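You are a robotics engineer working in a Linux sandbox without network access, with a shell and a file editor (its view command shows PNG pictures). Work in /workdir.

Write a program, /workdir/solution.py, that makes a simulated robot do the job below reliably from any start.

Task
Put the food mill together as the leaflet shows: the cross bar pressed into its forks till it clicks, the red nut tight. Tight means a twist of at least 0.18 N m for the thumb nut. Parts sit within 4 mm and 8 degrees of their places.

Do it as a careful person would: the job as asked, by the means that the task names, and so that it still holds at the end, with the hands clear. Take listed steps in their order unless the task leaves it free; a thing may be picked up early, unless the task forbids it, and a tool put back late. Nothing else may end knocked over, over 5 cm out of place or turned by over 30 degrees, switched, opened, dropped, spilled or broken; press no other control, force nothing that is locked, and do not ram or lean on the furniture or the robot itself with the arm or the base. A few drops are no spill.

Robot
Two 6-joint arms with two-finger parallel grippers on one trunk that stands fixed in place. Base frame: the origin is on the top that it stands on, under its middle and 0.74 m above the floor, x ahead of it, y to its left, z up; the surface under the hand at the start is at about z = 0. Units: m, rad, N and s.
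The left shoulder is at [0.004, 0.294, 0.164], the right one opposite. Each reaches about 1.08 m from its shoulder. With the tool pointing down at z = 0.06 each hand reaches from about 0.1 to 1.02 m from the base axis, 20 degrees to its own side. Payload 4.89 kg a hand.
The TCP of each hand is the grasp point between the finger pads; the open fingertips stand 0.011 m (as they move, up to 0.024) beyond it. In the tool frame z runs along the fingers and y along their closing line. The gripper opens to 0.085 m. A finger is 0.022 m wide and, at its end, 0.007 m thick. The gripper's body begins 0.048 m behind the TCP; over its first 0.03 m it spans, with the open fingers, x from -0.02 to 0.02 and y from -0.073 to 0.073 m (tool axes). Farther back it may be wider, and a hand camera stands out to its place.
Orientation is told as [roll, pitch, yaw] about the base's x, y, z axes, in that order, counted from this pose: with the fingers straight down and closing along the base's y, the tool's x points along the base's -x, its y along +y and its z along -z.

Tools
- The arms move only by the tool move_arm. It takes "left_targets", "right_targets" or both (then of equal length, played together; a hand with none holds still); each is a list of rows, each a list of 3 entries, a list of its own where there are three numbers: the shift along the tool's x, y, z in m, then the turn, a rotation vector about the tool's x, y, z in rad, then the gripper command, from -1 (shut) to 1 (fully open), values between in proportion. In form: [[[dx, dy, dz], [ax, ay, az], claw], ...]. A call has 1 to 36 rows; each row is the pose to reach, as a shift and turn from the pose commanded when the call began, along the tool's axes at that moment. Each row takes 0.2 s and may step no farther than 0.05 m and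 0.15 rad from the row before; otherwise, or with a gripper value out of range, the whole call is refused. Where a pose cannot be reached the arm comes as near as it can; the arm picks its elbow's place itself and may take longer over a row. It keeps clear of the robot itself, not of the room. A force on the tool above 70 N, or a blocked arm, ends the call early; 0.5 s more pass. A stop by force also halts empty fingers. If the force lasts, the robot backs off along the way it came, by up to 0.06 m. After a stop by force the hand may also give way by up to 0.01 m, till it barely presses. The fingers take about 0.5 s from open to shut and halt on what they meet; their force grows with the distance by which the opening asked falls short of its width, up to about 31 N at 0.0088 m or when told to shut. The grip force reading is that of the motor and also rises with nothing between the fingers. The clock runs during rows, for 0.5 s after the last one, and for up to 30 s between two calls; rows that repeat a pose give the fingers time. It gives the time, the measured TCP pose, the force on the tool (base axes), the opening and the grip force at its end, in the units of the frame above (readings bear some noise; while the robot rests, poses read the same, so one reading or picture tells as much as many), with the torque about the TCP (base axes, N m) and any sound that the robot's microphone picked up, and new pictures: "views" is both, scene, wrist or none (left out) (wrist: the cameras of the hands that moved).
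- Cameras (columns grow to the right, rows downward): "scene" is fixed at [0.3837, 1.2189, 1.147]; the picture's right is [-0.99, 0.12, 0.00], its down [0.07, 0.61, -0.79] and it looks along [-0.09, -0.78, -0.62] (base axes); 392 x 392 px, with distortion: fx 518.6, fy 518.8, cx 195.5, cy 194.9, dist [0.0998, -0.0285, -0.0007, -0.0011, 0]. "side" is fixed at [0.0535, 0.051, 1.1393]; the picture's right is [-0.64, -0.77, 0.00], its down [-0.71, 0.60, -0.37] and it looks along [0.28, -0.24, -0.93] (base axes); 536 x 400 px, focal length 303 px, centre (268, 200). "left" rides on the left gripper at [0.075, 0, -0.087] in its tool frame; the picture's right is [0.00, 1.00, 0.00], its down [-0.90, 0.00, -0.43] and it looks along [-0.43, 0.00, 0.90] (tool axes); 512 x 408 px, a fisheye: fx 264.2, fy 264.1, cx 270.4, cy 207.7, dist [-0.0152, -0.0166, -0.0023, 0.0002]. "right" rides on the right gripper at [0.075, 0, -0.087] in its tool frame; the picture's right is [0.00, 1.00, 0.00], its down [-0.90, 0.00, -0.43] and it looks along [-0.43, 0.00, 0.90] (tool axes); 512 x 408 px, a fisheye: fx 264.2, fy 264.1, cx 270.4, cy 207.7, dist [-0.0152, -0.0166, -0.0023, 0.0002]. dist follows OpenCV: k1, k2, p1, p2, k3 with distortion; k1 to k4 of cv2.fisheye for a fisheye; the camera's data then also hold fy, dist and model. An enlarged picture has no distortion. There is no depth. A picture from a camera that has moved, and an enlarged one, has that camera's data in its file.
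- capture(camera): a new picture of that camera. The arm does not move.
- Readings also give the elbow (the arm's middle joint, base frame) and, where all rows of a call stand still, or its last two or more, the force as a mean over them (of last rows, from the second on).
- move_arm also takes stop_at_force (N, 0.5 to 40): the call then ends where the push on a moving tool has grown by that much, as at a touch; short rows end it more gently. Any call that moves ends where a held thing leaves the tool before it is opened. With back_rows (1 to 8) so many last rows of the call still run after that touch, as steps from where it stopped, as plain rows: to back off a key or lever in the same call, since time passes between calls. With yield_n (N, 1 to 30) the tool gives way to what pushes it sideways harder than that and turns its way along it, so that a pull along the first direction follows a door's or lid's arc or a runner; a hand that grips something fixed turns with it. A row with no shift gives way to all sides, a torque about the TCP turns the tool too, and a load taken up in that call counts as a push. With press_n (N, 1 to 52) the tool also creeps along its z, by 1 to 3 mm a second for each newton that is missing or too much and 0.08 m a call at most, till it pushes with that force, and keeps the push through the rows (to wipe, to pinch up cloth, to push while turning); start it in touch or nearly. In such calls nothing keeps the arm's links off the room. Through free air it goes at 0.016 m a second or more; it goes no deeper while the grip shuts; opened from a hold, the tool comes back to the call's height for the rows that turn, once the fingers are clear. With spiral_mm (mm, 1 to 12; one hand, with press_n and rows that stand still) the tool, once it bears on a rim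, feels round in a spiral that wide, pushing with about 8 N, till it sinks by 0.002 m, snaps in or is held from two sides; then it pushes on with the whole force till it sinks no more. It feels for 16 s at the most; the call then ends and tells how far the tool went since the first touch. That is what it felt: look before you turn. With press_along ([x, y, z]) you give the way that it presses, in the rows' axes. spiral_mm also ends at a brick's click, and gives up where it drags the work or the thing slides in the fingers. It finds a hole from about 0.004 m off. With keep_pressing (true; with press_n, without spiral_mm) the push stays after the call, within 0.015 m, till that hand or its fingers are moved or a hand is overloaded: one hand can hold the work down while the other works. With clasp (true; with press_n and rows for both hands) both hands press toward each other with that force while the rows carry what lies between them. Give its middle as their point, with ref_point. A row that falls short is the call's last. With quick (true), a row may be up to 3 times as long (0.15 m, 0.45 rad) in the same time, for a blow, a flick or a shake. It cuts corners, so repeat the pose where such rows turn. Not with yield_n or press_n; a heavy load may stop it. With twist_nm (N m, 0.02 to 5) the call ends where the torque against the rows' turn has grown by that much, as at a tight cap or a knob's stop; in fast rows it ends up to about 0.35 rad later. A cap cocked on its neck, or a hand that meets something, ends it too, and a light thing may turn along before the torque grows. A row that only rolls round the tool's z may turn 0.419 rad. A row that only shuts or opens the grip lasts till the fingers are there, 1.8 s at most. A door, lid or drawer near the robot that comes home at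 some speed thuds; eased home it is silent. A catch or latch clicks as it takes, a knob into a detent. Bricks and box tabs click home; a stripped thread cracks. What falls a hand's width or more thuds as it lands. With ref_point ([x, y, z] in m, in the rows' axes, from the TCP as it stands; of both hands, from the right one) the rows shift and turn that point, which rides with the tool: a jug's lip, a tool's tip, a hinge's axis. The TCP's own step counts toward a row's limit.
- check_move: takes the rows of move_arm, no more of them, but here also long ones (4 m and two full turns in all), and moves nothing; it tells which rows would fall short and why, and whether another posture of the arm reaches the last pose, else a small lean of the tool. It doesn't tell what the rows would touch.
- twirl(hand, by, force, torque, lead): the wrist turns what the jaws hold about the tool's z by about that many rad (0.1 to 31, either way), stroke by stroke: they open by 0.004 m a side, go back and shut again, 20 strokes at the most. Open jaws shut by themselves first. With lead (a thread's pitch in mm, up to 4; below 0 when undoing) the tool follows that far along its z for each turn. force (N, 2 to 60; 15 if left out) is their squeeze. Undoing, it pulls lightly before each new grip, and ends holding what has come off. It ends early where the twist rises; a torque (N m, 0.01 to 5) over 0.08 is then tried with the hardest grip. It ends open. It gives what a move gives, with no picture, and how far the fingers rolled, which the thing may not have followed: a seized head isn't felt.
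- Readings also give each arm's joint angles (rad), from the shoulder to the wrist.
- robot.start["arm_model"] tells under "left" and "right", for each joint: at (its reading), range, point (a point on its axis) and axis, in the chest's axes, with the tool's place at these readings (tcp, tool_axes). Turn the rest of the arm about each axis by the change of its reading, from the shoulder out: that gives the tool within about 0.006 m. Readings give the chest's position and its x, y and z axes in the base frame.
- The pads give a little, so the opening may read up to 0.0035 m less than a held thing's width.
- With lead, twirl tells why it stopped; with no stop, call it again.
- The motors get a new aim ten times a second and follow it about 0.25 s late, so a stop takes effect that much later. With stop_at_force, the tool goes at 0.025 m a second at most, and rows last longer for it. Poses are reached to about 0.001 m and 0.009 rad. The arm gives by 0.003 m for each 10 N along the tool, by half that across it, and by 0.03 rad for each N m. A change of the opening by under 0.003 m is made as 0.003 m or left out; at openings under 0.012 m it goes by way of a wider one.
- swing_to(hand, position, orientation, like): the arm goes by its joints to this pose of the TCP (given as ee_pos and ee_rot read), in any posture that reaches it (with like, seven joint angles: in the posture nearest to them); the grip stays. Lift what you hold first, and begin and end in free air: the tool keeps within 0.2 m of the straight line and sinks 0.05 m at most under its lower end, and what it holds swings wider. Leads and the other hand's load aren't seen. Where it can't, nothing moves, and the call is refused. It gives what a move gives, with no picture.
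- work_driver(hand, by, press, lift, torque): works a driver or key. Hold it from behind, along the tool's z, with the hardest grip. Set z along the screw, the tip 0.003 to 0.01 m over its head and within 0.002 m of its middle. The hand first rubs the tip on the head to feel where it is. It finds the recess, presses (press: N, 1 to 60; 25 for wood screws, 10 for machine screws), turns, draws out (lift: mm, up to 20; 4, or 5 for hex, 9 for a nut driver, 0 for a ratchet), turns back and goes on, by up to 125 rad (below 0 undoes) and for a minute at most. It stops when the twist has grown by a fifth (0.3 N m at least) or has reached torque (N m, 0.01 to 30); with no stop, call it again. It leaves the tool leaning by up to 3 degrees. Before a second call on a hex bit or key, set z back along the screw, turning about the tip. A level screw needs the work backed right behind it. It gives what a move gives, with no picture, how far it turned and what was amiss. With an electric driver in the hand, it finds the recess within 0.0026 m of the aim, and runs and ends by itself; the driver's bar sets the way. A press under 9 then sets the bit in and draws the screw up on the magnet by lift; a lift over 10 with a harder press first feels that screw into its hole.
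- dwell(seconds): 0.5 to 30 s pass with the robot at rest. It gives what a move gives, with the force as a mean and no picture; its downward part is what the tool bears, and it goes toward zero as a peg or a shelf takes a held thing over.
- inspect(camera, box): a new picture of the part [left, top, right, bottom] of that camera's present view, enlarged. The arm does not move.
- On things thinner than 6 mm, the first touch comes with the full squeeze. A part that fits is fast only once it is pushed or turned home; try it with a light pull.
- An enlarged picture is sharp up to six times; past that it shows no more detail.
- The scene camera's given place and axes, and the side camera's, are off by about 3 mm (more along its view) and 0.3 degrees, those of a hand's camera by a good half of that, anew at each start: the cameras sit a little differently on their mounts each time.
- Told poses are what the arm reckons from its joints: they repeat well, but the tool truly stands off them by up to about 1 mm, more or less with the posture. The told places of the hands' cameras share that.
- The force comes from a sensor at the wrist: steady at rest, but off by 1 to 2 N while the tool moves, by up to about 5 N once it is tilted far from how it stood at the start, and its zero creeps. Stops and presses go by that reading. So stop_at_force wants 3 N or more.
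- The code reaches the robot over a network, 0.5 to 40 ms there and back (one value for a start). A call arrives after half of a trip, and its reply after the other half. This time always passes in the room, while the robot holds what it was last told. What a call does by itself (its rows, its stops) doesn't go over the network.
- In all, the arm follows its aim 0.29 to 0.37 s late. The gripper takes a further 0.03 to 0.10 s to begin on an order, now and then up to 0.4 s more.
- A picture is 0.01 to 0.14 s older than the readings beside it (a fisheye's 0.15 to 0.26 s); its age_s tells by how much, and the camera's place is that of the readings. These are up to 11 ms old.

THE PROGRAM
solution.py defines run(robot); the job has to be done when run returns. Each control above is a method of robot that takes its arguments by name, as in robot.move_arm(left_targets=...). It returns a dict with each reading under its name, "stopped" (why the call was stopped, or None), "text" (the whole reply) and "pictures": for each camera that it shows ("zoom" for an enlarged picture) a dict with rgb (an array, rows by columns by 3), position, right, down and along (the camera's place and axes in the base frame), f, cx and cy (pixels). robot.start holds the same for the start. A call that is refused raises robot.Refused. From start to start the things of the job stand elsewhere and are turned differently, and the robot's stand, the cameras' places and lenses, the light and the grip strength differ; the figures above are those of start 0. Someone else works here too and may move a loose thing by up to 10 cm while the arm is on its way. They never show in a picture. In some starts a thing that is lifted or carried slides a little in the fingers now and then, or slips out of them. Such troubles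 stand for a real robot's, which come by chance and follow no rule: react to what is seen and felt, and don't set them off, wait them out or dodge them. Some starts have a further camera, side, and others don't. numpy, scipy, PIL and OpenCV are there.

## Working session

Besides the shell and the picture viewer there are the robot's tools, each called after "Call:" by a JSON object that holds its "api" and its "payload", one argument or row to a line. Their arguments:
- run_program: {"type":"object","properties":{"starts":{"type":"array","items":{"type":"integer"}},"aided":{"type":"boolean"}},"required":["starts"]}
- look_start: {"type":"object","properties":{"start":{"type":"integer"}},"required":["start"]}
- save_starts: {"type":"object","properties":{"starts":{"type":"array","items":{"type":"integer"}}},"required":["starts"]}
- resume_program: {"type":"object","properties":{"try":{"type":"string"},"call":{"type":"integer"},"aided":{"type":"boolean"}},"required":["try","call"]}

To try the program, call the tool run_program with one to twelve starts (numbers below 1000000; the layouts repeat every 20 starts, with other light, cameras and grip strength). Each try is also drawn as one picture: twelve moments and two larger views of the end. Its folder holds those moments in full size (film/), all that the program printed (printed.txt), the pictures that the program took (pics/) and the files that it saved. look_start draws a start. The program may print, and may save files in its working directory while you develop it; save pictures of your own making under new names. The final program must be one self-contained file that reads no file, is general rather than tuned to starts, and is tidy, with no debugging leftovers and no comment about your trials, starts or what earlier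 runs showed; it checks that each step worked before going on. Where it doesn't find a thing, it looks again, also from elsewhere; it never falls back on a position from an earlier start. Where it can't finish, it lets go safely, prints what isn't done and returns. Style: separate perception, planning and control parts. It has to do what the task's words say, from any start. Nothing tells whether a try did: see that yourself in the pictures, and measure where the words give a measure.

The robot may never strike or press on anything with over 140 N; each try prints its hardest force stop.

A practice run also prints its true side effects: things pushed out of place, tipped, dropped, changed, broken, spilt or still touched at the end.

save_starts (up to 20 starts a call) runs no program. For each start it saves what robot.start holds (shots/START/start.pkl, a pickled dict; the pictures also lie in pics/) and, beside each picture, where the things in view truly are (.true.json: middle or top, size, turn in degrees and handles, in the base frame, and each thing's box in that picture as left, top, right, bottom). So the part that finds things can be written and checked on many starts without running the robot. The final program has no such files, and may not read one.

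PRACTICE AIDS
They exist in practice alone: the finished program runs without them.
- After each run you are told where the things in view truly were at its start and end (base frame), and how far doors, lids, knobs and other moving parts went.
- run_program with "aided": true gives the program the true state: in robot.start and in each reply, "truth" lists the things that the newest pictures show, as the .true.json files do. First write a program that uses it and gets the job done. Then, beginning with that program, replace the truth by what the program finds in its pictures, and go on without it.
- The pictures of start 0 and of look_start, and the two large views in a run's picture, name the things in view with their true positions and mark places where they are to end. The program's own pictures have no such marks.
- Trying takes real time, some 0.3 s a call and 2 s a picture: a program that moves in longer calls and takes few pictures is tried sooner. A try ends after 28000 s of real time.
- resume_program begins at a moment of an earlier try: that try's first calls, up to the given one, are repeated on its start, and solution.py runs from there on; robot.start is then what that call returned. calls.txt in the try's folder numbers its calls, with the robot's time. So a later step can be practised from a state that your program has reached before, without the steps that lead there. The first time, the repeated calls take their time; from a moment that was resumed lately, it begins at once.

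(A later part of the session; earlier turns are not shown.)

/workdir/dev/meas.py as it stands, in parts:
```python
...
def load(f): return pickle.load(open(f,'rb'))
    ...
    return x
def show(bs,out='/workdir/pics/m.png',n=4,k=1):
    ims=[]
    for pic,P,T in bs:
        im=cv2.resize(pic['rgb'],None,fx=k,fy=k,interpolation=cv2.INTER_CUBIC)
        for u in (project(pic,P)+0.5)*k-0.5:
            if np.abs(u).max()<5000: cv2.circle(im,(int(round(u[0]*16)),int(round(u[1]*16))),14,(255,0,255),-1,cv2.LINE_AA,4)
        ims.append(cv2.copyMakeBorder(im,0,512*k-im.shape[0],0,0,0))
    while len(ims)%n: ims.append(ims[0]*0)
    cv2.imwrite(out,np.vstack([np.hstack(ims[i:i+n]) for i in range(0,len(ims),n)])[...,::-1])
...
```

Call:
{"api": "resume_program", "payload": {
  "try": "runs/013_start1",
  "call": 134,
  "aided": true
}}

```text
start 1: the program ran to its end; ended at 361 s after 41 calls; force stops 0; side effects: fm nut is still touched; fm crank is still touched; picture: runs/014_start1/film.png
truly, at the start (base frame, m): food mill bowl middle [0.397, 0.16, 0.064], turned 3.0 degrees; sieve disc middle [0.258, -0.101, 0.014], turned -100.0 degrees; paddle middle [0.331, -0.266, 0.056], turned 23.0 degrees; mill crank middle [0.406, 0.417, 0.02], turned -3.0 degrees; cross bar middle [0.202, 0.234, 0.005], turned -73.0 degrees; thumb nut middle [0.203, 0.087, 0.008], turned 47.0 degrees; leaflet middle [0.656, 0.236, 0.133], turned -98.0 degrees; paddle stand middle [0.485, -0.1, 0.016], turned -90.0 degrees
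truly, at the end (base frame, m): food mill bowl middle [0.397, 0.16, 0.064], turned 2.0 degrees; sieve disc middle [0.398, 0.115, 0.058], turned -101.0 degrees; paddle middle [0.397, 0.116, 0.103], turned -15.0 degrees; mill crank middle [0.402, 0.151, 0.149], turned -9.0 degrees; cross bar middle [0.398, 0.116, 0.121], turned -178.0 degrees; thumb nut middle [0.397, 0.117, 0.154], turned 160.0 degrees; leaflet middle [0.656, 0.236, 0.133], turned -98.0 degrees; paddle stand middle [0.485, -0.1, 0.016], turned -90.0 degrees
] open=0.026 gf=40.5 stop= []
[-126.0, -6.0, -11.0, 3.0]
0 -0.867 [-0.04, 0.06, 0.0] [-0.1, 0.1, 0.4] [4.0, 4.1, -0.2] 0.026 []
1 -0.909 [-0.03, -0.02, 0.23] [-0.6, 0.5, 0.2] [7.3, 3.3, -1.0] 0.026 []
2 -0.957 [-0.01, -0.08, 0.25] [-0.5, 0.1, 0.2] [7.1, 3.3, -1.1] 0.026 []
[-133.0, -7.0, -13.0, 3.0]
3 -1.007 [-0.02, -0.03, 0.25] [0.0, 0.2, 0.4] [7.4, 3.4, -1.0] 0.026 []
4 -1.052 [0.03, -0.06, 0.25] [-0.5, -0.2, 0.5] [7.3, 3.4, -1.4] 0.026 []
5 -1.108 [0.01, -0.02, 0.26] [-0.9, 2.6, 0.2] [7.8, 2.9, -0.6] 0.026 []
[-141.0, -7.0, -13.0, 3.0]
6 -1.153 [-0.01, -0.06, 0.28] [-0.2, 0.5, 0.6] [7.6, 3.5, -0.6] 0.026 []
7 -1.204 [0.04, -0.01, 0.27] [0.1, -0.1, 0.2] [7.9, 3.3, -0.9] 0.026 []
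8 -1.253 [0.02, -0.02, 0.3] [-0.3, -0.1, 0.6] [7.7, 3.3, -1.1] 0.026 []
[-149.0, -8.0, -13.0, 3.0]
9 -1.307 [0.03, 0.01, 0.31] [-0.9, 2.7, 0.3] [8.1, 2.8, -0.7] 0.026 []
10 -1.354 [0.0, -0.01, 0.31] [-0.2, 0.3, 0.2] [8.2, 3.0, -0.9] 0.026 []
11 -1.403 [0.01, -0.03, 0.31] [-1.1, 2.8, 0.1] [8.3, 2.5, -0.5] 0.026 []
[-158.0, -8.0, -14.0, 3.0]
12 -1.454 [-0.02, -0.09, 0.3] [-1.2, -0.1, 0.6] [8.3, 2.5, -1.0] 0.026 []
13 -1.501 [0.04, -0.07, 0.31] [-0.6, -0.4, 0.4] [8.3, 2.4, -1.0] 0.026 []
14 -1.555 [0.0, -0.06, 0.34] [-0.9, -0.1, 0.3] [8.4, 2.2, -1.1] 0.026 []
[-166.0, -8.0, -14.0, 2.0]
15 -1.604 [-0.08, 0.01, 0.35] [-3.1, -0.5, 0.9] [8.7, 2.5, -1.4] 0.026 []
16 -1.655 [0.0, 0.03, 0.36] [-3.3, -0.7, 0.8] [8.9, 2.2, -1.4] 0.026 []
17 -1.705 [-0.04, 0.01, 0.36] [-3.4, -0.6, 1.0] [9.1, 2.6, -1.4] 0.026 []
[-174.0, -8.0, -14.0, 2.0]
18 -1.754 [-0.03, -0.01, 0.36] [-3.7, -0.6, 0.8] [9.1, 2.4, -1.5] 0.026 []
19 -1.805 [-0.04, -0.03, 0.38] [-3.9, -0.7, 0.9] [9.3, 2.6, -1.7] 0.026 []
20 -1.854 [-0.04, -0.01, 0.38] [-3.8, -0.9, 1.3] [9.4, 2.6, -1.8] 0.0265 []
[178.0, -8.0, -15.0, 2.0]
21 -1.903 [0.04, 0.04, 0.43] [-4.4, 0.5, 0.6] [9.5, 1.9, -1.8] 0.0265 []
22 -1.951 [0.04, 0.03, 0.42] [-4.6, 0.7, 0.6] [9.6, 1.4, -1.6] 0.0265 []
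23 -1.999 [-0.01, 0.06, 0.42] [-3.6, -0.8, 1.1] [9.9, 2.4, -1.5] 0.0265 []
[170.0, -9.0, -15.0, 2.0]
24 -2.049 [0.02, 0.02, 0.43] [-4.7, 0.3, 0.8] [9.7, 1.8, -1.9] 0.0265 []
25 -2.101 [-0.03, 0.01, 0.43] [-3.8, -0.5, 0.7] [10.2, 2.5, -1.5] 0.0265 []
26 -2.152 [-0.06, 0.03, 0.44] [-3.7, -0.3, 1.2] [10.2, 2.0, -1.4] 0.0265 []
[162.0, -9.0, -15.0, 2.0]
27 -2.201 [0.04, 0.06, 0.47] [-4.4, 0.4, 0.7] [10.3, 1.4, -1.7] 0.0265 []
28 -2.243 [-0.01, 0.04, 0.46] [-4.5, 1.3, 0.2] [10.2, 1.1, -1.3] 0.0265 []
29 -2.243 [0.03, 0.06, 0.47] [-5.0, 3.8, 0.2] [10.1, 0.5, -0.8] 0.0265 []
```

```bash
cd /workdir; python - <<'E'
import pickle,numpy as np
np.set_printoptions(precision=3,suppress=True,linewidth=200)
for s in range(20):
    d=pickle.load(open(f'shots/{s}/start.pkl','rb'))
    print(s,d['left_ee_pos'],d['left_ee_rot'],d['right_ee_pos'],d['right_ee_rot'],d['right_elbow'],list(d['pictures']))
print(d.keys()); print(d['arm_model']['left']); print({k:v for k,v in d['pictures']['left'].items() if k!='rgb'}); print({k:v for k,v in d['pictures']['scene'].items() if k!='rgb'})
E
cat dev/topviews.py | head -40
```

```text
0 [0.5587, 0.0505, 0.312] [0.0, 0.0, 0.0] [0.3271, -0.7201, 0.4011] [0.0, 0.0, 0.0] [0.0259, -0.3178, 0.5751] ['scene', 'right', 'left', 'side']
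1 [0.4914, 0.2709, 0.3552] [0.0, 0.0, 0.0] [0.4649, -0.0951, 0.3925] [-0.002, 0.0, -0.002] [0.0691, -0.408, 0.589] ['scene', 'right', 'left', 'side']
2 [0.4744, 0.0032, 0.4053] [-0.002, -0.002, -0.002] [0.3403, -0.7501, 0.3747] [0.0, 0.0, -0.001] [0.0361, -0.345, 0.5821] ['scene', 'right', 'left', 'side']
3 [0.4831, 0.285, 0.3409] [0.0, 0.0, 0.0] [0.4589, -0.1208, 0.4059] [-0.002, 0.002, 0.002] [0.051, -0.4159, 0.5891] ['scene', 'right', 'left', 'side']
4 [0.5109, 0.2316, 0.3483] [0.0, 0.0, -0.002] [0.5159, -0.2195, 0.3231] [0.002, -0.004, 0.002] [0.047, -0.415, 0.5891] ['scene', 'right', 'left', 'side']
5 [0.4568, 0.1291, 0.4124] [0.0, 0.0, 0.0] [0.494, -0.3298, 0.3818] [0.0, 0.002, 0.0] [-0.006, -0.4059, 0.5838] ['scene', 'right', 'left', 'side']
6 [0.5103, 0.2332, 0.4138] [0.0, 0.0, 0.0] [0.5302, -0.1831, 0.3495] [0.0, 0.0, 0.0] [0.075, -0.41, 0.589] ['scene', 'right', 'left', 'side']
7 [0.5798, 0.3782, 0.3848] [0.0, 0.0, 0.0] [0.5587, -0.0525, 0.3569] [0.0, 0.0, -0.002] [0.1611, -0.3679, 0.574] ['scene', 'right', 'left', 'side']
8 [0.5252, 0.1974, 0.3929] [0.0, 0.0, 0.0] [0.6249, -0.3912, 0.3178] [-0.002, -0.002, 0.0] [0.118, -0.424, 0.5851] ['scene', 'right', 'left', 'side']
9 [0.5606, -0.0245, 0.3383] [0.0, 0.0, 0.0] [0.2122, -0.7808, 0.312] [0.0, 0.0, 0.0] [0.0609, -0.2961, 0.5712] ['scene', 'right', 'left', 'side']
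10 [0.4651, 0.0953, 0.4095] [0.0, 0.0, 0.0] [0.2797, -0.7617, 0.3682] [0.0, 0.0, 0.0] [0.0421, -0.3141, 0.5748] ['scene', 'right', 'left', 'side']
11 [0.4996, 0.2555, 0.3541] [0.0, 0.0, -0.002] [0.535, -0.169, 0.3714] [0.0, 0.002, 0.0] [0.087, -0.406, 0.588] ['scene', 'right', 'left', 'side']
12 [0.5255, 0.4272, 0.3811] [0.0, 0.0, 0.0] [0.556, -0.0759, 0.3559] [0.0, 0.0, 0.0] [0.1469, -0.377, 0.578] ['scene', 'right', 'left', 'side']
13 [0.5417, 0.1443, 0.3678] [-0.002, 0.002, 0.0] [0.4761, -0.2956, 0.4092] [0.0, 0.002, 0.002] [-0.0121, -0.4111, 0.5829] ['scene', 'right', 'left', 'side']
14 [0.5061, 0.242, 0.389] [0.0, 0.0, -0.002] [0.5201, -0.2104, 0.4119] [0.0, 0.0, 0.0] [0.06, -0.4128, 0.5891] ['scene', 'right', 'left', 'side']
15 [0.473, -0.0315, 0.4157] [0.0, 0.0, 0.0] [0.3395, -0.7718, 0.413] [0.0, 0.0, 0.0] [0.0459, -0.364, 0.585] ['scene', 'right', 'left', 'side']
16 [0.3884, -0.0212, 0.3698] [0.0, -0.002, -0.002] [0.5482, -0.5455, 0.3284] [0.0, 0.0, -0.002] [0.0581, -0.4109, 0.589] ['scene', 'right', 'left', 'side']
17 [0.5584, 0.0547, 0.3209] [0.0, 0.0, -0.002] [0.2625, -0.7673, 0.356] [-0.002, 0.0, 0.0] [0.0459, -0.309, 0.5741] ['scene', 'right', 'left', 'side']
18 [0.5507, 0.3014, 0.3158] [0.0, -0.001, -0.002] [0.4622, -0.1081, 0.4162] [0.0, 0.0, 0.0] [0.0621, -0.4111, 0.5891] ['scene', 'right', 'left', 'side']
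19 [0.5404, 0.1515, 0.3248] [0.0, 0.0, 0.0] [0.5514, -0.4026, 0.3761] [0.0, 0.0, 0.0] [0.0439, -0.4091, 0.589] ['scene', 'right', 'left', 'side']
dict_keys(['stopped', 'text', 'time', 'left_ee_pos', 'left_ee_rot', 'left_ft_force', 'left_ft_torque', 'left_opening', 'left_gripper_force', 'left_joint angles', 'left_elbow', 'right_ee_pos', 'right_ee_rot', 'right_ft_force', 'right_ft_torque', 'right_opening', 'right_gripper_force', 'right_joint angles', 'right_elbow', 'chest position', 'chest axes', 'pictures', 'arm_model'])
{'at': [0.26354, 0.09913, 0.0, 1.5228, 1.62211, 1.57062, 0.26372], 'range': [[-2.96706, 2.96706], [-1.65806, 1.95477], [0.0, 0.0], [0.03491, 2.86234], [-1.15192, 4.76475], [-2.96706, 2.96706], [-3.05433, 3.05433]], 'point': [[0.06, 0.42, 0.0], [0.024, 0.2868, 0.0], [0.024, 0.2868, 0.0], [0.0988, 0.4023, 0.4229], [0.4768, 0.3003, 0.4029], [0.4437, 0.1777, 0.4029], [0.5402, 0.1516, 0.3029]], 'axis': [[0.0, 0.0, -1.0], [0.2606, 0.9655, 0.0], [0.0, 0.0, 0.0], [0.2606, 0.9655, 0.0], [-0.2606, -0.9655, 0.0], [0.9655, -0.2606, 0.0001], [-0.0001, 0.0001, 1.0]], 'slides': [False, False, False, False, False, False, False], 'tcp': [0.5403, 0.1516, 0.1608], 'tool_axes': [[-1.0, -0.0001, -0.0001], [-0.0001, 1.0, -0.0001], [0.0001, -0.0001, -1.0]]}
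{'position': array([0.465, 0.152, 0.412]), 'right': array([0.001, 1.   , 0.   ]), 'down': array([ 0.903, -0.001,  0.429]), 'along': array([ 0.429, -0.   , -0.903]), 'f': 264.2, 'cx': 270.4, 'cy': 207.7, 'fy': 264.1, 'dist': array([-0.015, -0.017, -0.002,  0.   ]), 'model': 'fisheye', 'age_s': 0.215}
{'position': array([0.239, 0.538, 0.892]), 'right': array([-0.99 , -0.141,  0.   ]), 'down': array([-0.11 ,  0.777, -0.62 ]), 'along': array([ 0.087, -0.614, -0.785]), 'f': 335.3, 'cx': 195.5, 'cy': 194.9, 'fy': 335.5, 'dist': array([ 0.1  , -0.029, -0.001, -0.001,  0.   ]), 'model': 'radial', 'age_s': 0.03}
import sys; sys.path.insert(0,'dev')
from base import *
xs=np.arange(1.05,-0.3,-0.0045); ys=np.arange(1.0,-1.05,-0.0045)
X,Y=np.meshgrid(xs,ys,indexing='ij'); P=np.stack([X,Y,0*X],-1).reshape(-1,3)
tiles=[]
for i in range(20):
    s=pickle.load(open(f'shots/{i}/start.pkl','rb')); pic=s['pictures']['side']
    uv=project(pic,P).reshape(X.shape+(2,)).astype(np.float32)
    im=cv2.remap(pic['rgb'],uv[...,0],uv[...,1],cv2.INTER_LINEAR)
    for x in (0,0.8): cv2.line(im,(0,int((1.05-x)/0.0045)),(1000,int((1.05-x)/0.0045)),(255,255,0),1)
    for y in (-0.8,0,0.8): cv2.line(im,(int((1.0-y)/0.0045),0),(int((1.0-y)/0.0045),1000),(255,255,0),1)
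    cv2.putText(im,str(i),(5,20),0,0.7,(255,255,255),2); tiles.append(im)
    print(i,pic['position'],pic['along'],pic['f'],pic['rgb'].shape,s['pictures']['left']['f'],s['pictures']['left']['cx'],s['pictures']['left']['cy'],s['pictures']['left']['dist'])
cv2.imwrite('pics/m.png',np.vstack([np.hstack(tiles[i:i+4]) for i in range(0,20,4)])[...,::-1])
```

```bash
mkdir -p /workdir/src; cd /workdir; cat > src/a_geometry.py <<'E'
"""Put a food mill together with two arms.

The order is the leaflet's: sieve disc, paddle, cross bar, crank, thumb nut.
The file has five parts: geometry, perception, planning, control and the job.
Poses are 4 x 4 matrices in the base frame; units are m, rad and N.
"""
import functools
import itertools
import re
from dataclasses import dataclass

import cv2
import numpy as np
from scipy.spatial import ConvexHull
from scipy.spatial.transform import Rotation

X, Y, Z = np.eye(3)
SIDES = {"left": 1, "right": -1}
rad = np.radians


class Trouble(Exception):
    """A step did not work out."""


# =============================================================================
# Geometry
# =============================================================================

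def pose(position=(0, 0, 0), rotvec=(0, 0, 0)):
    T = np.eye(4)
    T[:3, :3] = cv2.Rodrigues(np.array(rotvec, float))[0]
    T[:3, 3] = position
    return T


def turn(axis, angle):
    return pose(rotvec=axis * angle)


def rise(height):
    return pose(Z * height)


def inverse(T):
    out = np.eye(4)
    out[:3, :3] = T[:3, :3].T
    out[:3, 3] = -T[:3, :3].T @ T[:3, 3]
    return out


def apply(T, points):
    return np.asarray(points) @ T[:3, :3].T + T[:3, 3]


def rotvec_of(T):
    return Rotation.from_matrix(T[:3, :3]).as_rotvec()


def yaw_of(T):
    return np.arctan2(T[1, 0] - T[0, 1], T[0, 0] + T[1, 1])


def lean_of(T):
    return np.arccos(np.clip(T[2, 2], -1, 1))


def wrap(angle, period=2 * np.pi):
    return (angle + period / 2) % period - period / 2


def unit(vectors):
    return vectors / np.maximum(np.linalg.norm(vectors, axis=-1, keepdims=True), 1e-12)


def between(A, B, step=0.02, angle_step=0.1):
    """Poses on the straight way from A (left out) to B."""
    move, spin = B[:3, 3] - A[:3, 3], rotvec_of(inverse(A) @ B)
    count = int(max(1, np.ceil(np.linalg.norm(move) / step), np.ceil(np.linalg.norm(spin) / angle_step)))
    return [pose(move * s) @ A @ pose(rotvec=spin * s) for s in np.arange(1, count + 1) / count]


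def ring(radius, z, count=32, centre=(0, 0), phase=0.0):
    a = phase + np.arange(count) * 2 * np.pi / count
    return np.c_[centre[0] + radius * np.cos(a), centre[1] + radius * np.sin(a), np.full(count, z)]


def corners(xs, ys, zs):
    return np.array(list(itertools.product(xs, ys, zs)), float)


def lathe(profile, count=32, centre=(0, 0)):
    """Points of a round body from its (radius, z) profile."""
    return np.vstack([ring(r, z, count, centre) for r, z in profile])


def loop(points):
    """The segments of a closed line."""
    points = np.asarray(points, float)
    return np.stack([points, np.roll(points, -1, 0)], 1)


class Solid:
    """A convex body, given by its corner points."""

    def __init__(self, points):
        hull = ConvexHull(points)
        self.points = hull.points[hull.vertices]
        self.planes = np.unique(hull.equations.round(7), axis=0)
        self.centre = (self.points.min(0) + self.points.max(0)) / 2
        self.radius = np.linalg.norm(self.points - self.centre, axis=1).max()
        face, k = np.nonzero(hull.neighbors > np.arange(len(hull.neighbors))[:, None])
        normals = hull.equations[np.c_[face, hull.neighbors[face, k]], :3]
        ends = np.c_[hull.simplices[face, (k + 1) % 3], hull.simplices[face, (k + 2) % 3]]
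        bend = np.arccos(np.clip((normals[:, 0] * normals[:, 1]).sum(1), -1, 1))
        real = bend > 1e-3
        self.edges, self.normals, self.sharp = hull.points[ends[real]], normals[real], bend[real] > rad(50)

    def outline(self, eye):
        """The edges that show from the eye: the contour and the sharp ones in front."""
        facing = (self.normals * (eye - self.edges[:, :1])).sum(2) > 0
        return self.edges[(facing[:, 0] != facing[:, 1]) | (self.sharp & facing.any(1))]

    def gap(self, points):
        """A lower bound of each point's distance from the body."""
        return (points @ self.planes[:, :3].T + self.planes[:, 3]).max(-1)

    def hides(self, eye, points, skin=0.0002):
        """Which of the points lie behind or inside the body."""
        start = self.planes[:, :3] @ eye + self.planes[:, 3] + skin
        slope = (points - eye) @ self.planes[:, :3].T
        cross = -start / np.where(np.abs(slope) < 1e-12, 1e-12, slope)
        enter = np.where(slope < 0, cross, 0).max(1).clip(0)
        return enter < np.where(slope >= 0, cross, 1).min(1).clip(None, 1)


class Shape:
    """Solids whose edges show, further drawn edges, and solids that only take up room."""

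    def __init__(self, drawn=(), marks=(), plain=()):
        self.drawn = [Solid(p) for p in drawn]
        self.solids = self.drawn + [Solid(p) for p in plain]
        self.marks = list(marks)
        self.points = np.vstack([s.points for s in self.solids])
        self.centre = (self.points.min(0) + self.points.max(0)) / 2
        self.radius = np.linalg.norm(self.points - self.centre, axis=1).max()

    def hides(self, eye, points):
        return np.any([s.hides(eye, points) for s in self.solids], 0)

    def gap(self, points):
        return np.min([s.gap(points) for s in self.solids], 0)

    def edge_points(self, eye, spacing):
        """Evenly spaced points on the edges seen from the eye, and the edges' directions."""
        edges = np.vstack([s.outline(eye) for s in self.drawn] + self.marks)
        step = edges[:, 1] - edges[:, 0]
        ends = np.cumsum(np.linalg.norm(step, axis=1))
        at = np.arange(spacing / 2, ends[-1], spacing)
        k = np.searchsorted(ends, at)
        along = unit(step[k])
        points = edges[k, 1] - along * (ends[k] - at)[:, None]
        shown = ~self.hides(eye, points)
        return points[shown], along[shown]

E
cat > src/d1_kinematics.py <<'E'

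# =============================================================================
# Planning
# =============================================================================

SHOULDER = np.array([0.06, 0.42, 0.164])
UPPER_ARM, FOREARM, WRIST_LINK, HAND_LENGTH = 0.425, 0.392, 0.1, 0.242
UPPER_OFFSET, FORE_OFFSET, WRIST_OFFSET = 0.138, 0.007, 0.134
JOINT_RANGE = np.array([[-2.9, 2.9], [-1.6, 1.9], [0.3, 2.8], [-1.1, 4.7], [0.3, 2.84], [-2.95, 2.95]])
MIRROR = {"left": np.eye(4), "right": np.diag([1.0, -1, 1, 1])}


def solve_joints(side, T, slack=0.0):
    """Joint angles (elbow up) that put the TCP at T, or None."""
    T = MIRROR[side] @ T @ MIRROR[side]
    tool_x, tool_z = T[:3, 0], T[:3, 2]
    wrist = T[:3, 3] - HAND_LENGTH * tool_z - SHOULDER
    distance = np.hypot(wrist[0], wrist[1])
    if distance < WRIST_OFFSET + 0.02:
        return None
    pan = wrap(-np.arctan2(wrist[1], wrist[0]) - np.arcsin(WRIST_OFFSET / distance))
    ahead, inward = np.array([np.cos(pan), -np.sin(pan), 0]), np.array([-np.sin(pan), -np.cos(pan), 0])
    pitch = np.arctan2(tool_z @ ahead, tool_z[2]) % (2 * np.pi) - np.pi / 2
    link = np.sin(pitch) * ahead + np.cos(pitch) * Z
    goal = wrist - WRIST_LINK * link
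    out, up = goal @ ahead, goal[2]
    cosine = (out ** 2 + up ** 2 - UPPER_ARM ** 2 - FOREARM ** 2) / (2 * UPPER_ARM * FOREARM)
    if abs(cosine) > 1:
        return None
    elbow = np.arccos(cosine)
    lift = np.arctan2(out, up) - np.arctan2(FOREARM * np.sin(elbow), UPPER_ARM + FOREARM * cosine)
    q = np.array([pan, lift, elbow, lift + elbow - pitch + np.pi / 2, np.arccos(np.clip(tool_z @ inward, -1, 1)),
                  np.arctan2(tool_x @ np.cross(tool_z, link), -tool_x @ link)])
    return q if np.all(q >= JOINT_RANGE[:, 0] - slack) and np.all(q <= JOINT_RANGE[:, 1] + slack) else None


def skeleton(side, q):
    """For rows of joint angles: the TCP poses and the links as (start, end, radius)."""
    pan, lift, elbow, bend, swing, roll = np.atleast_2d(q).T[:, :, None]
    ahead, inward = np.cos(pan) * X - np.sin(pan) * Y, -np.sin(pan) * X - np.cos(pan) * Y

    def pointing(angle):
        return np.sin(angle) * ahead + np.cos(angle) * Z

    base = SHOULDER + 0 * ahead
    knee = base + UPPER_ARM * pointing(lift)
    cuff = knee + FOREARM * pointing(lift + elbow) + FORE_OFFSET * inward
    pitch = lift + elbow - bend + np.pi / 2
    link = pointing(pitch)
    hinge = cuff + (WRIST_OFFSET - FORE_OFFSET) * inward
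    wrist = hinge + WRIST_LINK * link
    tool_z = np.sin(swing) * pointing(pitch + np.pi / 2) + np.cos(swing) * inward
    tool_x = -link * np.cos(roll) + np.sin(roll) * np.cross(tool_z, link)
    T = np.tile(np.eye(4), (len(base), 1, 1))
    T[:, :3] = np.stack([tool_x, np.cross(tool_z, tool_x), tool_z, wrist + HAND_LENGTH * tool_z], -1)
    links = [(base - 0.1 * Z, base + 0.02 * Z, 0.06),
             (base + 0.04 * inward, base + 0.158 * inward, 0.06),
             (base + UPPER_OFFSET * inward, knee + UPPER_OFFSET * inward, 0.05),
             (knee + 0.02 * inward, knee + 0.15 * inward, 0.058),
             (knee + FORE_OFFSET * inward, cuff, 0.04),
             (cuff - 0.02 * inward, hinge, 0.04),
             (hinge - 0.015 * link, wrist + 0.01 * link, 0.04),
             (wrist - 0.02 * tool_z, wrist + 0.14 * tool_z, 0.042)]
    flip = np.diag(MIRROR[side])[:3]
    return MIRROR[side] @ T @ MIRROR[side], [(a * flip, b * flip, r) for a, b, r in links]

E
cat > dev/k1.py <<'E'
import pickle
exec(open('/workdir/src/a_geometry.py').read()); exec(open('/workdir/src/d1_kinematics.py').read())
np.set_printoptions(precision=4,suppress=True,linewidth=200)
R0=np.diag([-1.,1,-1])
for s in range(0,20,3):
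    d=pickle.load(open(f'/workdir/shots/{s}/start.pkl','rb'))
    for side in SIDES:
        T=pose(d[side+'_ee_pos']); T[:3,:3]=Rotation.from_euler('xyz',d[side+'_ee_rot']).as_matrix()@R0
        q=solve_joints(side,T); print(side,q-np.delete(d[side+'_joint angles'],2),np.abs(skeleton(side,q)[0][0]-T).max())
T=pose([0.4312, 0.1836, 0.1582]); T[:3,:3]=Rotation.from_euler('xyz',[0.005, 1.255, 1.138]).as_matrix()@R0
q=solve_joints('left',T); print(q,[-0.229, 0.25, 2.026, 1.19, 0.73, 0.377],np.abs(skeleton('left',q)[0][0]-T).max())
E
python dev/k1.py
```

```text
left [-0.0009  0.0008  0.0002  0.     -0.0002 -0.0009] 2.220446049250313e-16
right [-0.0006 -0.0003  0.0011  0.0008 -0.0002 -0.0006] 2.220446049250313e-16
left [ 0.0004 -0.0001 -0.0008  0.0011 -0.0002  0.0004] 1.223196695556616e-16
right [ 0.      0.0007 -0.0005  0.0016  0.0009  0.    ] 3.226585665316861e-16
left [-0.0002  0.0009 -0.0003  0.0006 -0.0002  0.0018] 1.1464622284331871e-16
right [ 0.0004  0.0004 -0.0009 -0.0005 -0.0002  0.0004] 1.1102230246251565e-16
left [-0.0004 -0.0001  0.0003  0.0002 -0.0002 -0.0004] 1.1433561816845536e-16
right [-0.0009  0.0017 -0.0005  0.0002 -0.0002 -0.0009] 1.192554387436385e-16
left [ 0.0016  0.0012 -0.0005 -0.0003 -0.0002 -0.0004] 1.3525225563984672e-16
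right [-0.0013  0.0006 -0.0012 -0.0006 -0.0002 -0.0013] 1.1102230246251565e-16
left [ 0.0001  0.0001 -0.0002 -0.      0.0018  0.0001] 1.6653345369377348e-16
right [ 0.0007 -0.0002  0.0009  0.0007 -0.0002  0.0007] 1.0123825208152515e-16
left [-0.0005 -0.0001 -0.0013 -0.0013 -0.0002 -0.0005] 1.1102230246251565e-16
right [ 0.0002  0.0002  0.0021  0.0023 -0.0002  0.0002] 1.1102230246251565e-16
[-0.2295  0.2494  2.0265  1.1907  0.728   0.3769] [-0.229, 0.25, 2.026, 1.19, 0.73, 0.377] 2.7755575615628914e-16
```

```bash
cd /workdir; cat > dev/mover.py <<'E'
import pickle
R0=np.diag([-1.,1,-1])
def tool(p,yaw=0,tilt=0,roll=0):
    T=pose(p); T[:3,:3]=Rotation.from_euler('xyz',[roll,tilt,yaw]).as_matrix()@R0; return T
class M:
    def __init__(s,robot): s.robot=robot; s.last=robot.start; s.claw={'left':1.0,'right':1.0}
    def T(s,side):
        e=s.last[side+'_ee_rot']; return tool(s.last[side+'_ee_pos'],e[2],e[1],e[0])
    def rows(s,side,Ts):
        I=inverse(s.T(side)); return [[(I@T)[:3,3].tolist(),rotvec_of(I@T).tolist(),s.claw[side]] for T in Ts]
    def jpath(s,side,T,n=None):
        q0=solve_joints(side,s.T(side),0.2); q1=solve_joints(side,T)
        if q1 is None: return None
        n=n or int(max(np.abs(q1-q0).max()/0.05,np.linalg.norm(T[:3,3]-s.T(side)[:3,3])/0.025))+1
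        return list(skeleton(side,np.linspace(q0,q1,n+1)[1:])[0])
    def play(s,side,Ts,**kw):
        Ts=list(Ts)+[Ts[-1]]*2
        while Ts:
            ch,Ts=Ts[:24],Ts[24:]
            s.last=s.robot.move_arm(**{side+'_targets':s.rows(side,ch)},**kw)
            if s.last['stopped'] or 'reach' in s.last['text']: print('!!',s.last['text'][-300:])
    def go(s,side,T): s.play(side,s.jpath(side,T))
    def line(s,side,T): s.play(side,between(s.T(side),T,0.04,0.13))
    def shot(s,cam,name,box=None):
        r=s.robot.capture(camera=cam) if box is None else s.robot.inspect(camera=cam,box=box)
        p=r['pictures'][cam if box is None else 'zoom']; p['cam']=cam; p['read']={k:v for k,v in r.items() if k not in('pictures','text')}
        pickle.dump(p,open(name+'.pkl','wb')); return p
E
cat src/a_geometry.py src/d1_kinematics.py dev/mover.py > solution.py; cat >> solution.py <<'E'
def run(robot):
    m=M(robot)
    pickle.dump(robot.start,open('start.pkl','wb'))
    for side,s in SIDES.items():
        T=m.T(side); m.line(side,rise(0.42-T[2,3])@T); m.go(side,tool([0.33,s*0.34,0.42]))
    for side,s in SIDES.items():
        for k,(p,y) in enumerate([((0.30,0.16,0.40),0),((0.36,0.36,0.40),90),((0.46,0.28,0.40),-150),((0.33,0.34,0.42),0)]):
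            m.go(side,tool([p[0],s*p[1],p[2]],s*rad(y))); m.shot(side,'%s%d'%(side,k))
E
```

```text
(no output)
```

Call:
{"api": "run_program", "payload": {
  "starts": [20,21,22,23],
  "aided": true
}}

```text
start 20: the program ran to its end; ended at 89 s after 30 calls; force stops 0; side effects: none; picture: runs/015_start20/film.png
truly, at the start (base frame, m): food mill bowl middle [0.364, -0.022, 0.064], turned -3.0 degrees; sieve disc middle [0.112, -0.265, 0.014], turned -116.0 degrees; paddle middle [0.359, -0.376, 0.056], turned 4.0 degrees; mill crank middle [0.349, 0.205, 0.02], turned -127.0 degrees; cross bar middle [0.172, 0.007, 0.005], turned 89.0 degrees; thumb nut middle [0.172, -0.458, 0.008], turned -19.0 degrees; leaflet middle [0.628, -0.069, 0.133], turned -100.0 degrees; paddle stand middle [0.369, -0.253, 0.016], turned -114.0 degrees
truly, at the end (base frame, m): food mill bowl middle [0.364, -0.022, 0.064], turned -3.0 degrees; sieve disc middle [0.112, -0.265, 0.014], turned -116.0 degrees; paddle middle [0.359, -0.376, 0.056], turned 4.0 degrees; mill crank middle [0.349, 0.205, 0.02], turned -127.0 degrees; cross bar middle [0.172, 0.007, 0.005], turned 89.0 degrees; thumb nut middle [0.172, -0.458, 0.008], turned -19.0 degrees; paddle stand middle [0.369, -0.253, 0.016], turned -114.0 degrees

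start 21: the program ran to its end; ended at 89 s after 30 calls; force stops 0; side effects: none; picture: runs/015_start21/film.png
truly, at the start (base frame, m): food mill bowl middle [0.397, 0.16, 0.064], turned 3.0 degrees; sieve disc middle [0.258, -0.101, 0.014], turned -100.0 degrees; paddle middle [0.331, -0.266, 0.056], turned 23.0 degrees; mill crank middle [0.406, 0.417, 0.02], turned -3.0 degrees; cross bar middle [0.202, 0.234, 0.005], turned -73.0 degrees; thumb nut middle [0.203, 0.087, 0.008], turned 47.0 degrees; leaflet middle [0.656, 0.236, 0.133], turned -98.0 degrees; paddle stand middle [0.485, -0.1, 0.016], turned -90.0 degrees
truly, at the end (base frame, m): food mill bowl middle [0.397, 0.16, 0.064], turned 3.0 degrees; sieve disc middle [0.258, -0.101, 0.014], turned -100.0 degrees; paddle middle [0.331, -0.266, 0.056], turned 23.0 degrees; mill crank middle [0.406, 0.417, 0.02], turned -3.0 degrees; cross bar middle [0.202, 0.234, 0.005], turned -73.0 degrees; thumb nut middle [0.203, 0.087, 0.008], turned 47.0 degrees

start 22: the program ran to its end; ended at 88 s after 30 calls; force stops 0; side effects: none; picture: runs/015_start22/film.png
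truly, at the start (base frame, m): food mill bowl middle [0.302, -0.134, 0.064], turned -92.0 degrees; sieve disc middle [0.199, -0.406, 0.014], turned -103.0 degrees; paddle middle [0.466, -0.465, 0.056], turned -1.0 degrees; mill crank middle [0.405, 0.082, 0.02], turned -112.0 degrees; cross bar middle [0.263, 0.17, 0.005], turned -82.0 degrees; thumb nut middle [0.509, -0.21, 0.008], turned -68.0 degrees; leaflet middle [0.662, -0.09, 0.133], turned -92.0 degrees; paddle stand middle [0.435, -0.35, 0.016], turned -90.0 degrees
truly, at the end (base frame, m): food mill bowl middle [0.302, -0.134, 0.064], turned -92.0 degrees; sieve disc middle [0.199, -0.406, 0.014], turned -103.0 degrees; paddle middle [0.466, -0.465, 0.056], turned -1.0 degrees; mill crank middle [0.405, 0.082, 0.02], turned -112.0 degrees; cross bar middle [0.263, 0.17, 0.005], turned -82.0 degrees; thumb nut middle [0.509, -0.21, 0.008], turned -68.0 degrees; paddle stand middle [0.435, -0.35, 0.016], turned -90.0 degrees

start 23: the program ran to its end; ended at 89 s after 30 calls; force stops 0; side effects: none; picture: runs/015_start23/film.png
truly, at the start (base frame, m): food mill bowl middle [0.336, 0.085, 0.064], turned -12.0 degrees; sieve disc middle [0.081, -0.188, 0.014], turned 29.0 degrees; paddle middle [0.376, -0.294, 0.056], turned 5.0 degrees; mill crank middle [0.148, 0.099, 0.02], turned 9.0 degrees; cross bar middle [0.396, 0.316, 0.005], turned 176.0 degrees; thumb nut middle [0.242, -0.449, 0.008], turned -68.0 degrees; leaflet middle [0.603, 0.044, 0.133], turned -86.0 degrees; paddle stand middle [0.319, -0.213, 0.016], turned -98.0 degrees
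truly, at the end (base frame, m): food mill bowl middle [0.336, 0.085, 0.064], turned -12.0 degrees; sieve disc middle [0.081, -0.188, 0.014], turned 29.0 degrees; paddle middle [0.376, -0.294, 0.056], turned 5.0 degrees; mill crank middle [0.148, 0.099, 0.02], turned 9.0 degrees; cross bar middle [0.396, 0.316, 0.005], turned 176.0 degrees; thumb nut middle [0.242, -0.449, 0.008], turned -68.0 degrees; paddle stand middle [0.319, -0.213, 0.016], turned -98.0 degrees
```

```bash
cd /workdir; ls runs/015_start20 runs/015_start20/pics | head -40; cat > dev/pm.py <<'E'
import sys,pickle,numpy as np,cv2
def mont(ims,n,out='/workdir/pics/m.png',names=None):
    H=max(i.shape[0] for i in ims); W=max(i.shape[1] for i in ims)
    ims=[cv2.copyMakeBorder(np.ascontiguousarray(i),0,H-i.shape[0],0,W-i.shape[1],0) for i in ims]
    for i,t in zip(ims,names or []): cv2.putText(i,t,(3,12),0,0.42,(255,255,0),1,cv2.LINE_AA)
    while len(ims)%n: ims.append(ims[0]*0)
    cv2.imwrite(out,np.vstack([np.hstack(ims[i:i+n]) for i in range(0,len(ims),n)])[...,::-1])
if __name__=='__main__':
    fs=sys.argv[2:]; mont([pickle.load(open(f,'rb'))['rgb'] for f in fs],int(sys.argv[1]),names=['/'.join(f.split('/')[-2:]) for f in fs])
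E
python dev/pm.py 4 runs/015_start{20,23}/{left,right}[0-3].pkl
```

```text
runs/015_start20:
calls.txt
film
film.png
left0.pkl
left1.pkl
left2.pkl
left3.pkl
pics
printed.txt
right0.pkl
right1.pkl
right2.pkl
right3.pkl
solution.py
start.pkl

runs/015_start20/pics:
000_left.json
000_left.png
000_right.json
000_right.png
000_scene.json
000_scene.png
000_side.json
000_side.png
008_left.json
008_left.png
010_left.json
010_left.png
018_left.json
018_left.png
024_left.json
024_left.png
026_right.json
026_right.png
029_right.json
029_right.png
037_right.json
037_right.png
```

View /workdir/pics/m.png

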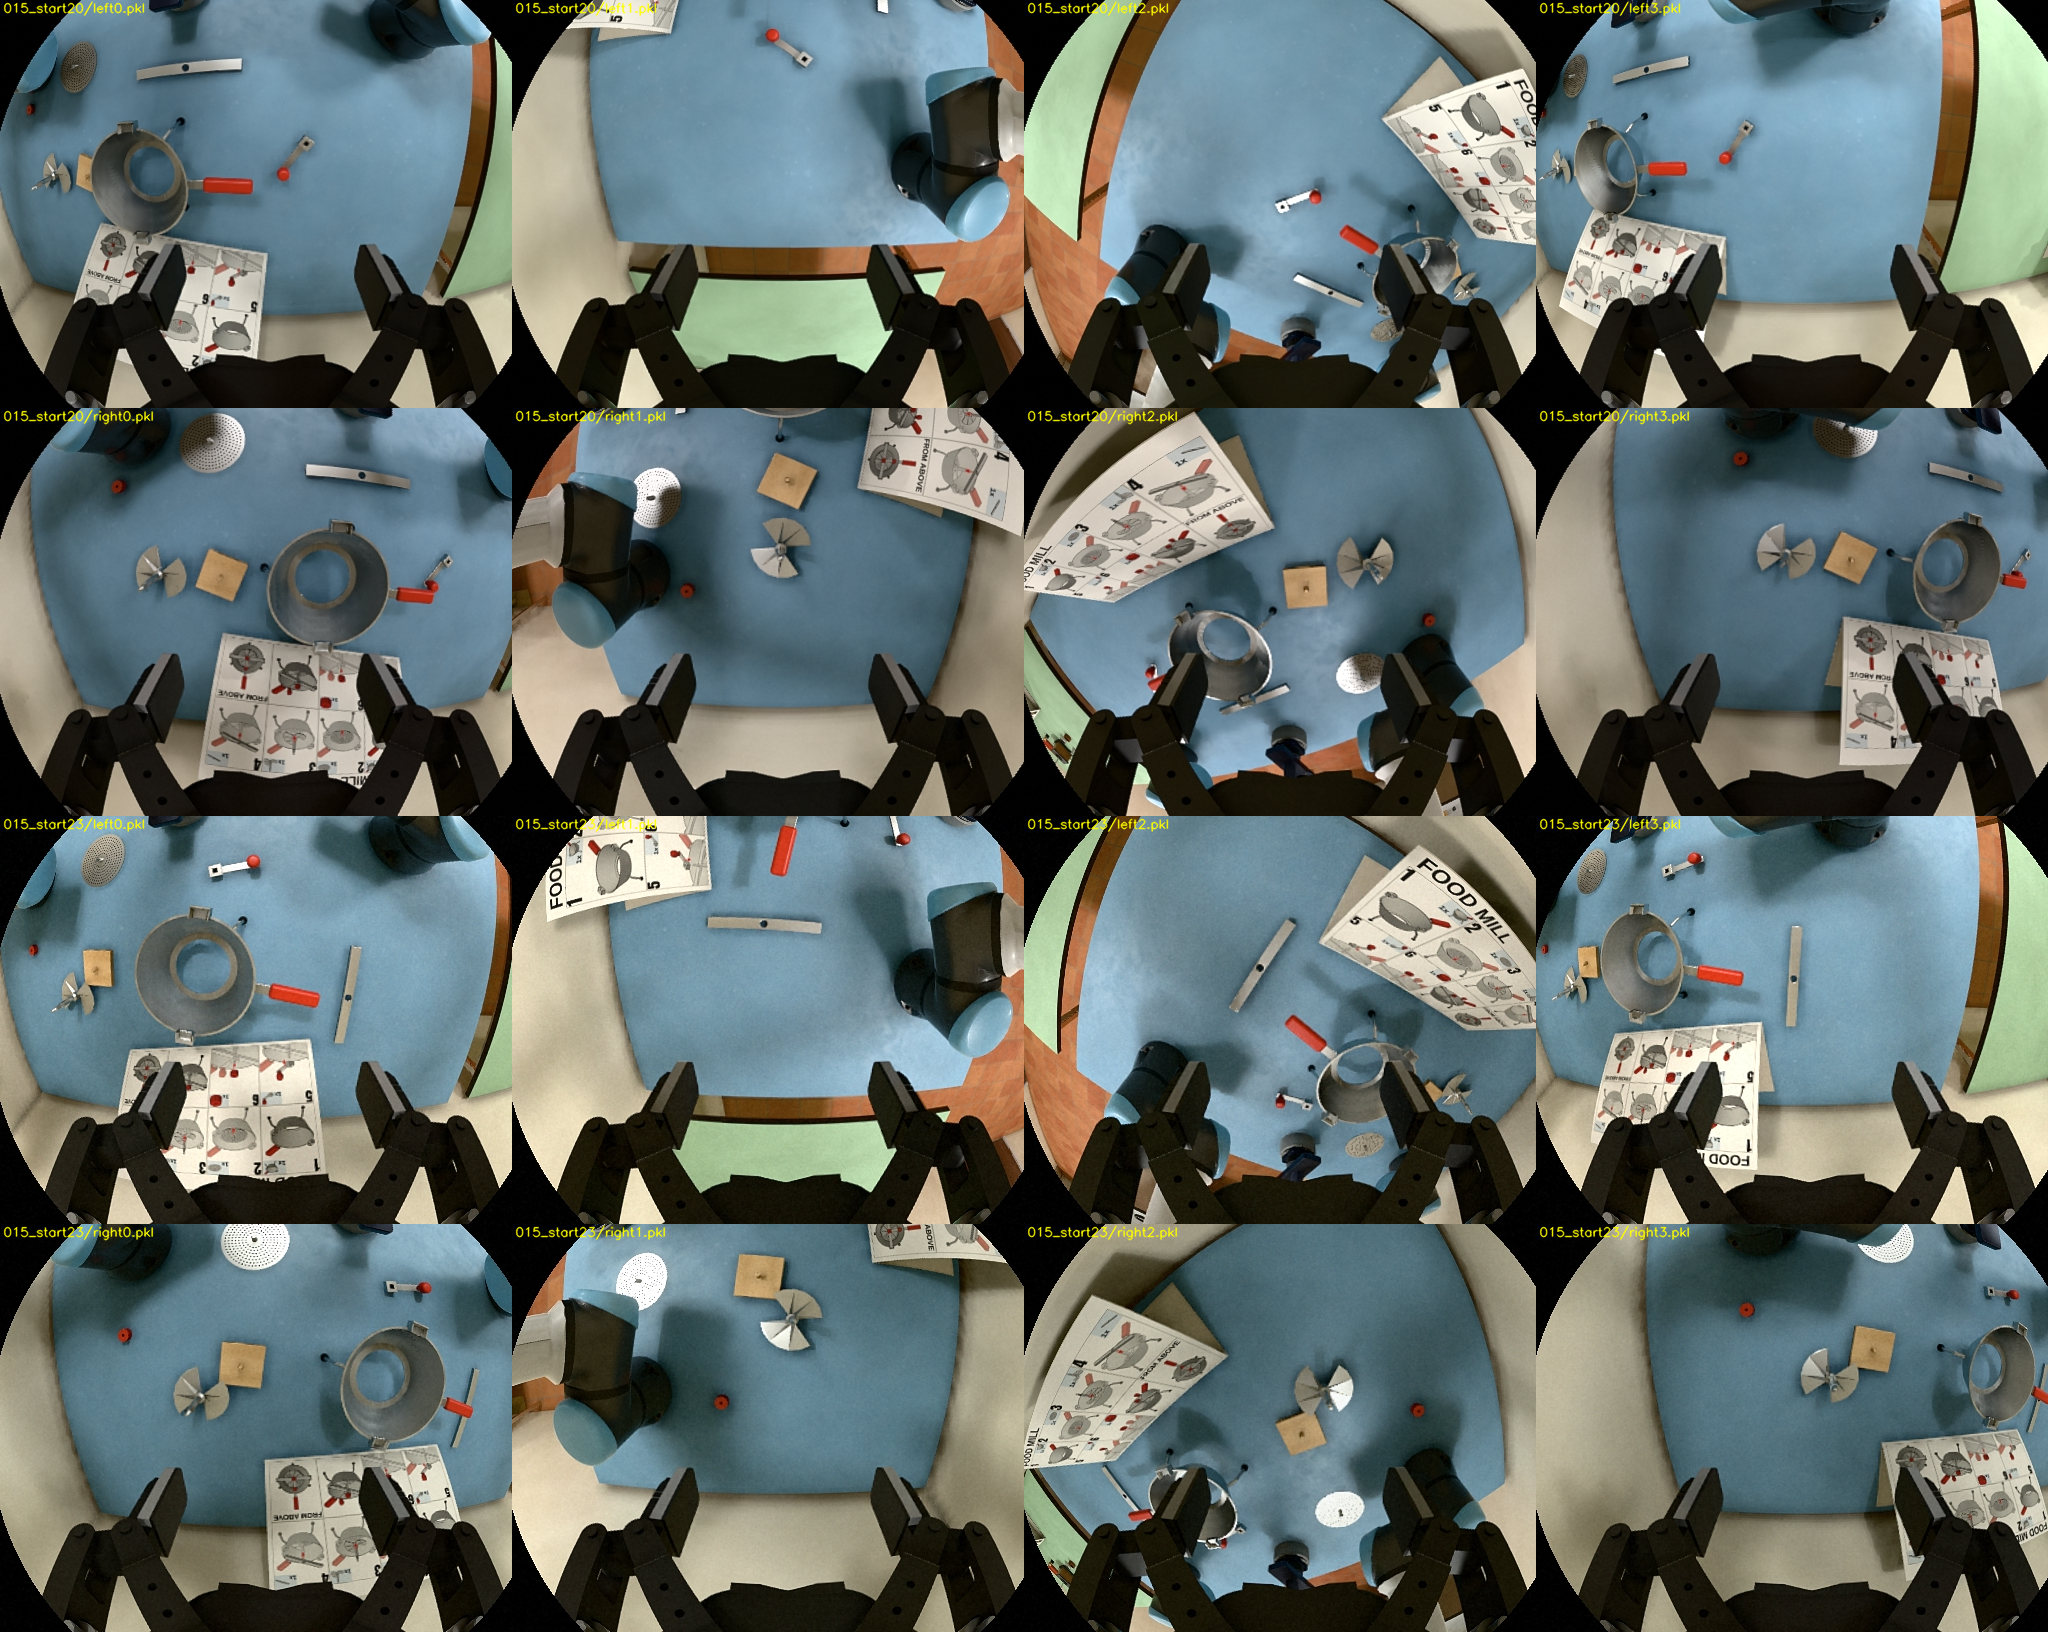

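```bash
cd /workdir; sed -i 's/max()\/0.05,/max()\/0.08,/; s/\[:3,3\])\/0.025/[:3,3])\/0.03/' dev/mover.py; cat src/a_geometry.py src/d1_kinematics.py dev/mover.py > solution.py; cat >> solution.py <<'E'
def run(robot):
    m=M(robot)
    pickle.dump(robot.start,open('start.pkl','wb'))
    for side,s in SIDES.items():
        T=m.T(side); m.line(side,rise(0.42-T[2,3])@T); m.go(side,tool([0.33,s*0.34,0.42]))
    for side,s in SIDES.items():
        for k,(p,y,t) in enumerate([((0.28,0.12,0.40),0,14),((0.36,0.36,0.42),90,10),((0.33,0.34,0.42),0,10)]):
            m.go(side,tool([p[0],s*p[1],p[2]],s*rad(y),rad(t))); m.shot(side,'%s%d'%(side,k))
E
```

```text
(no output)
```

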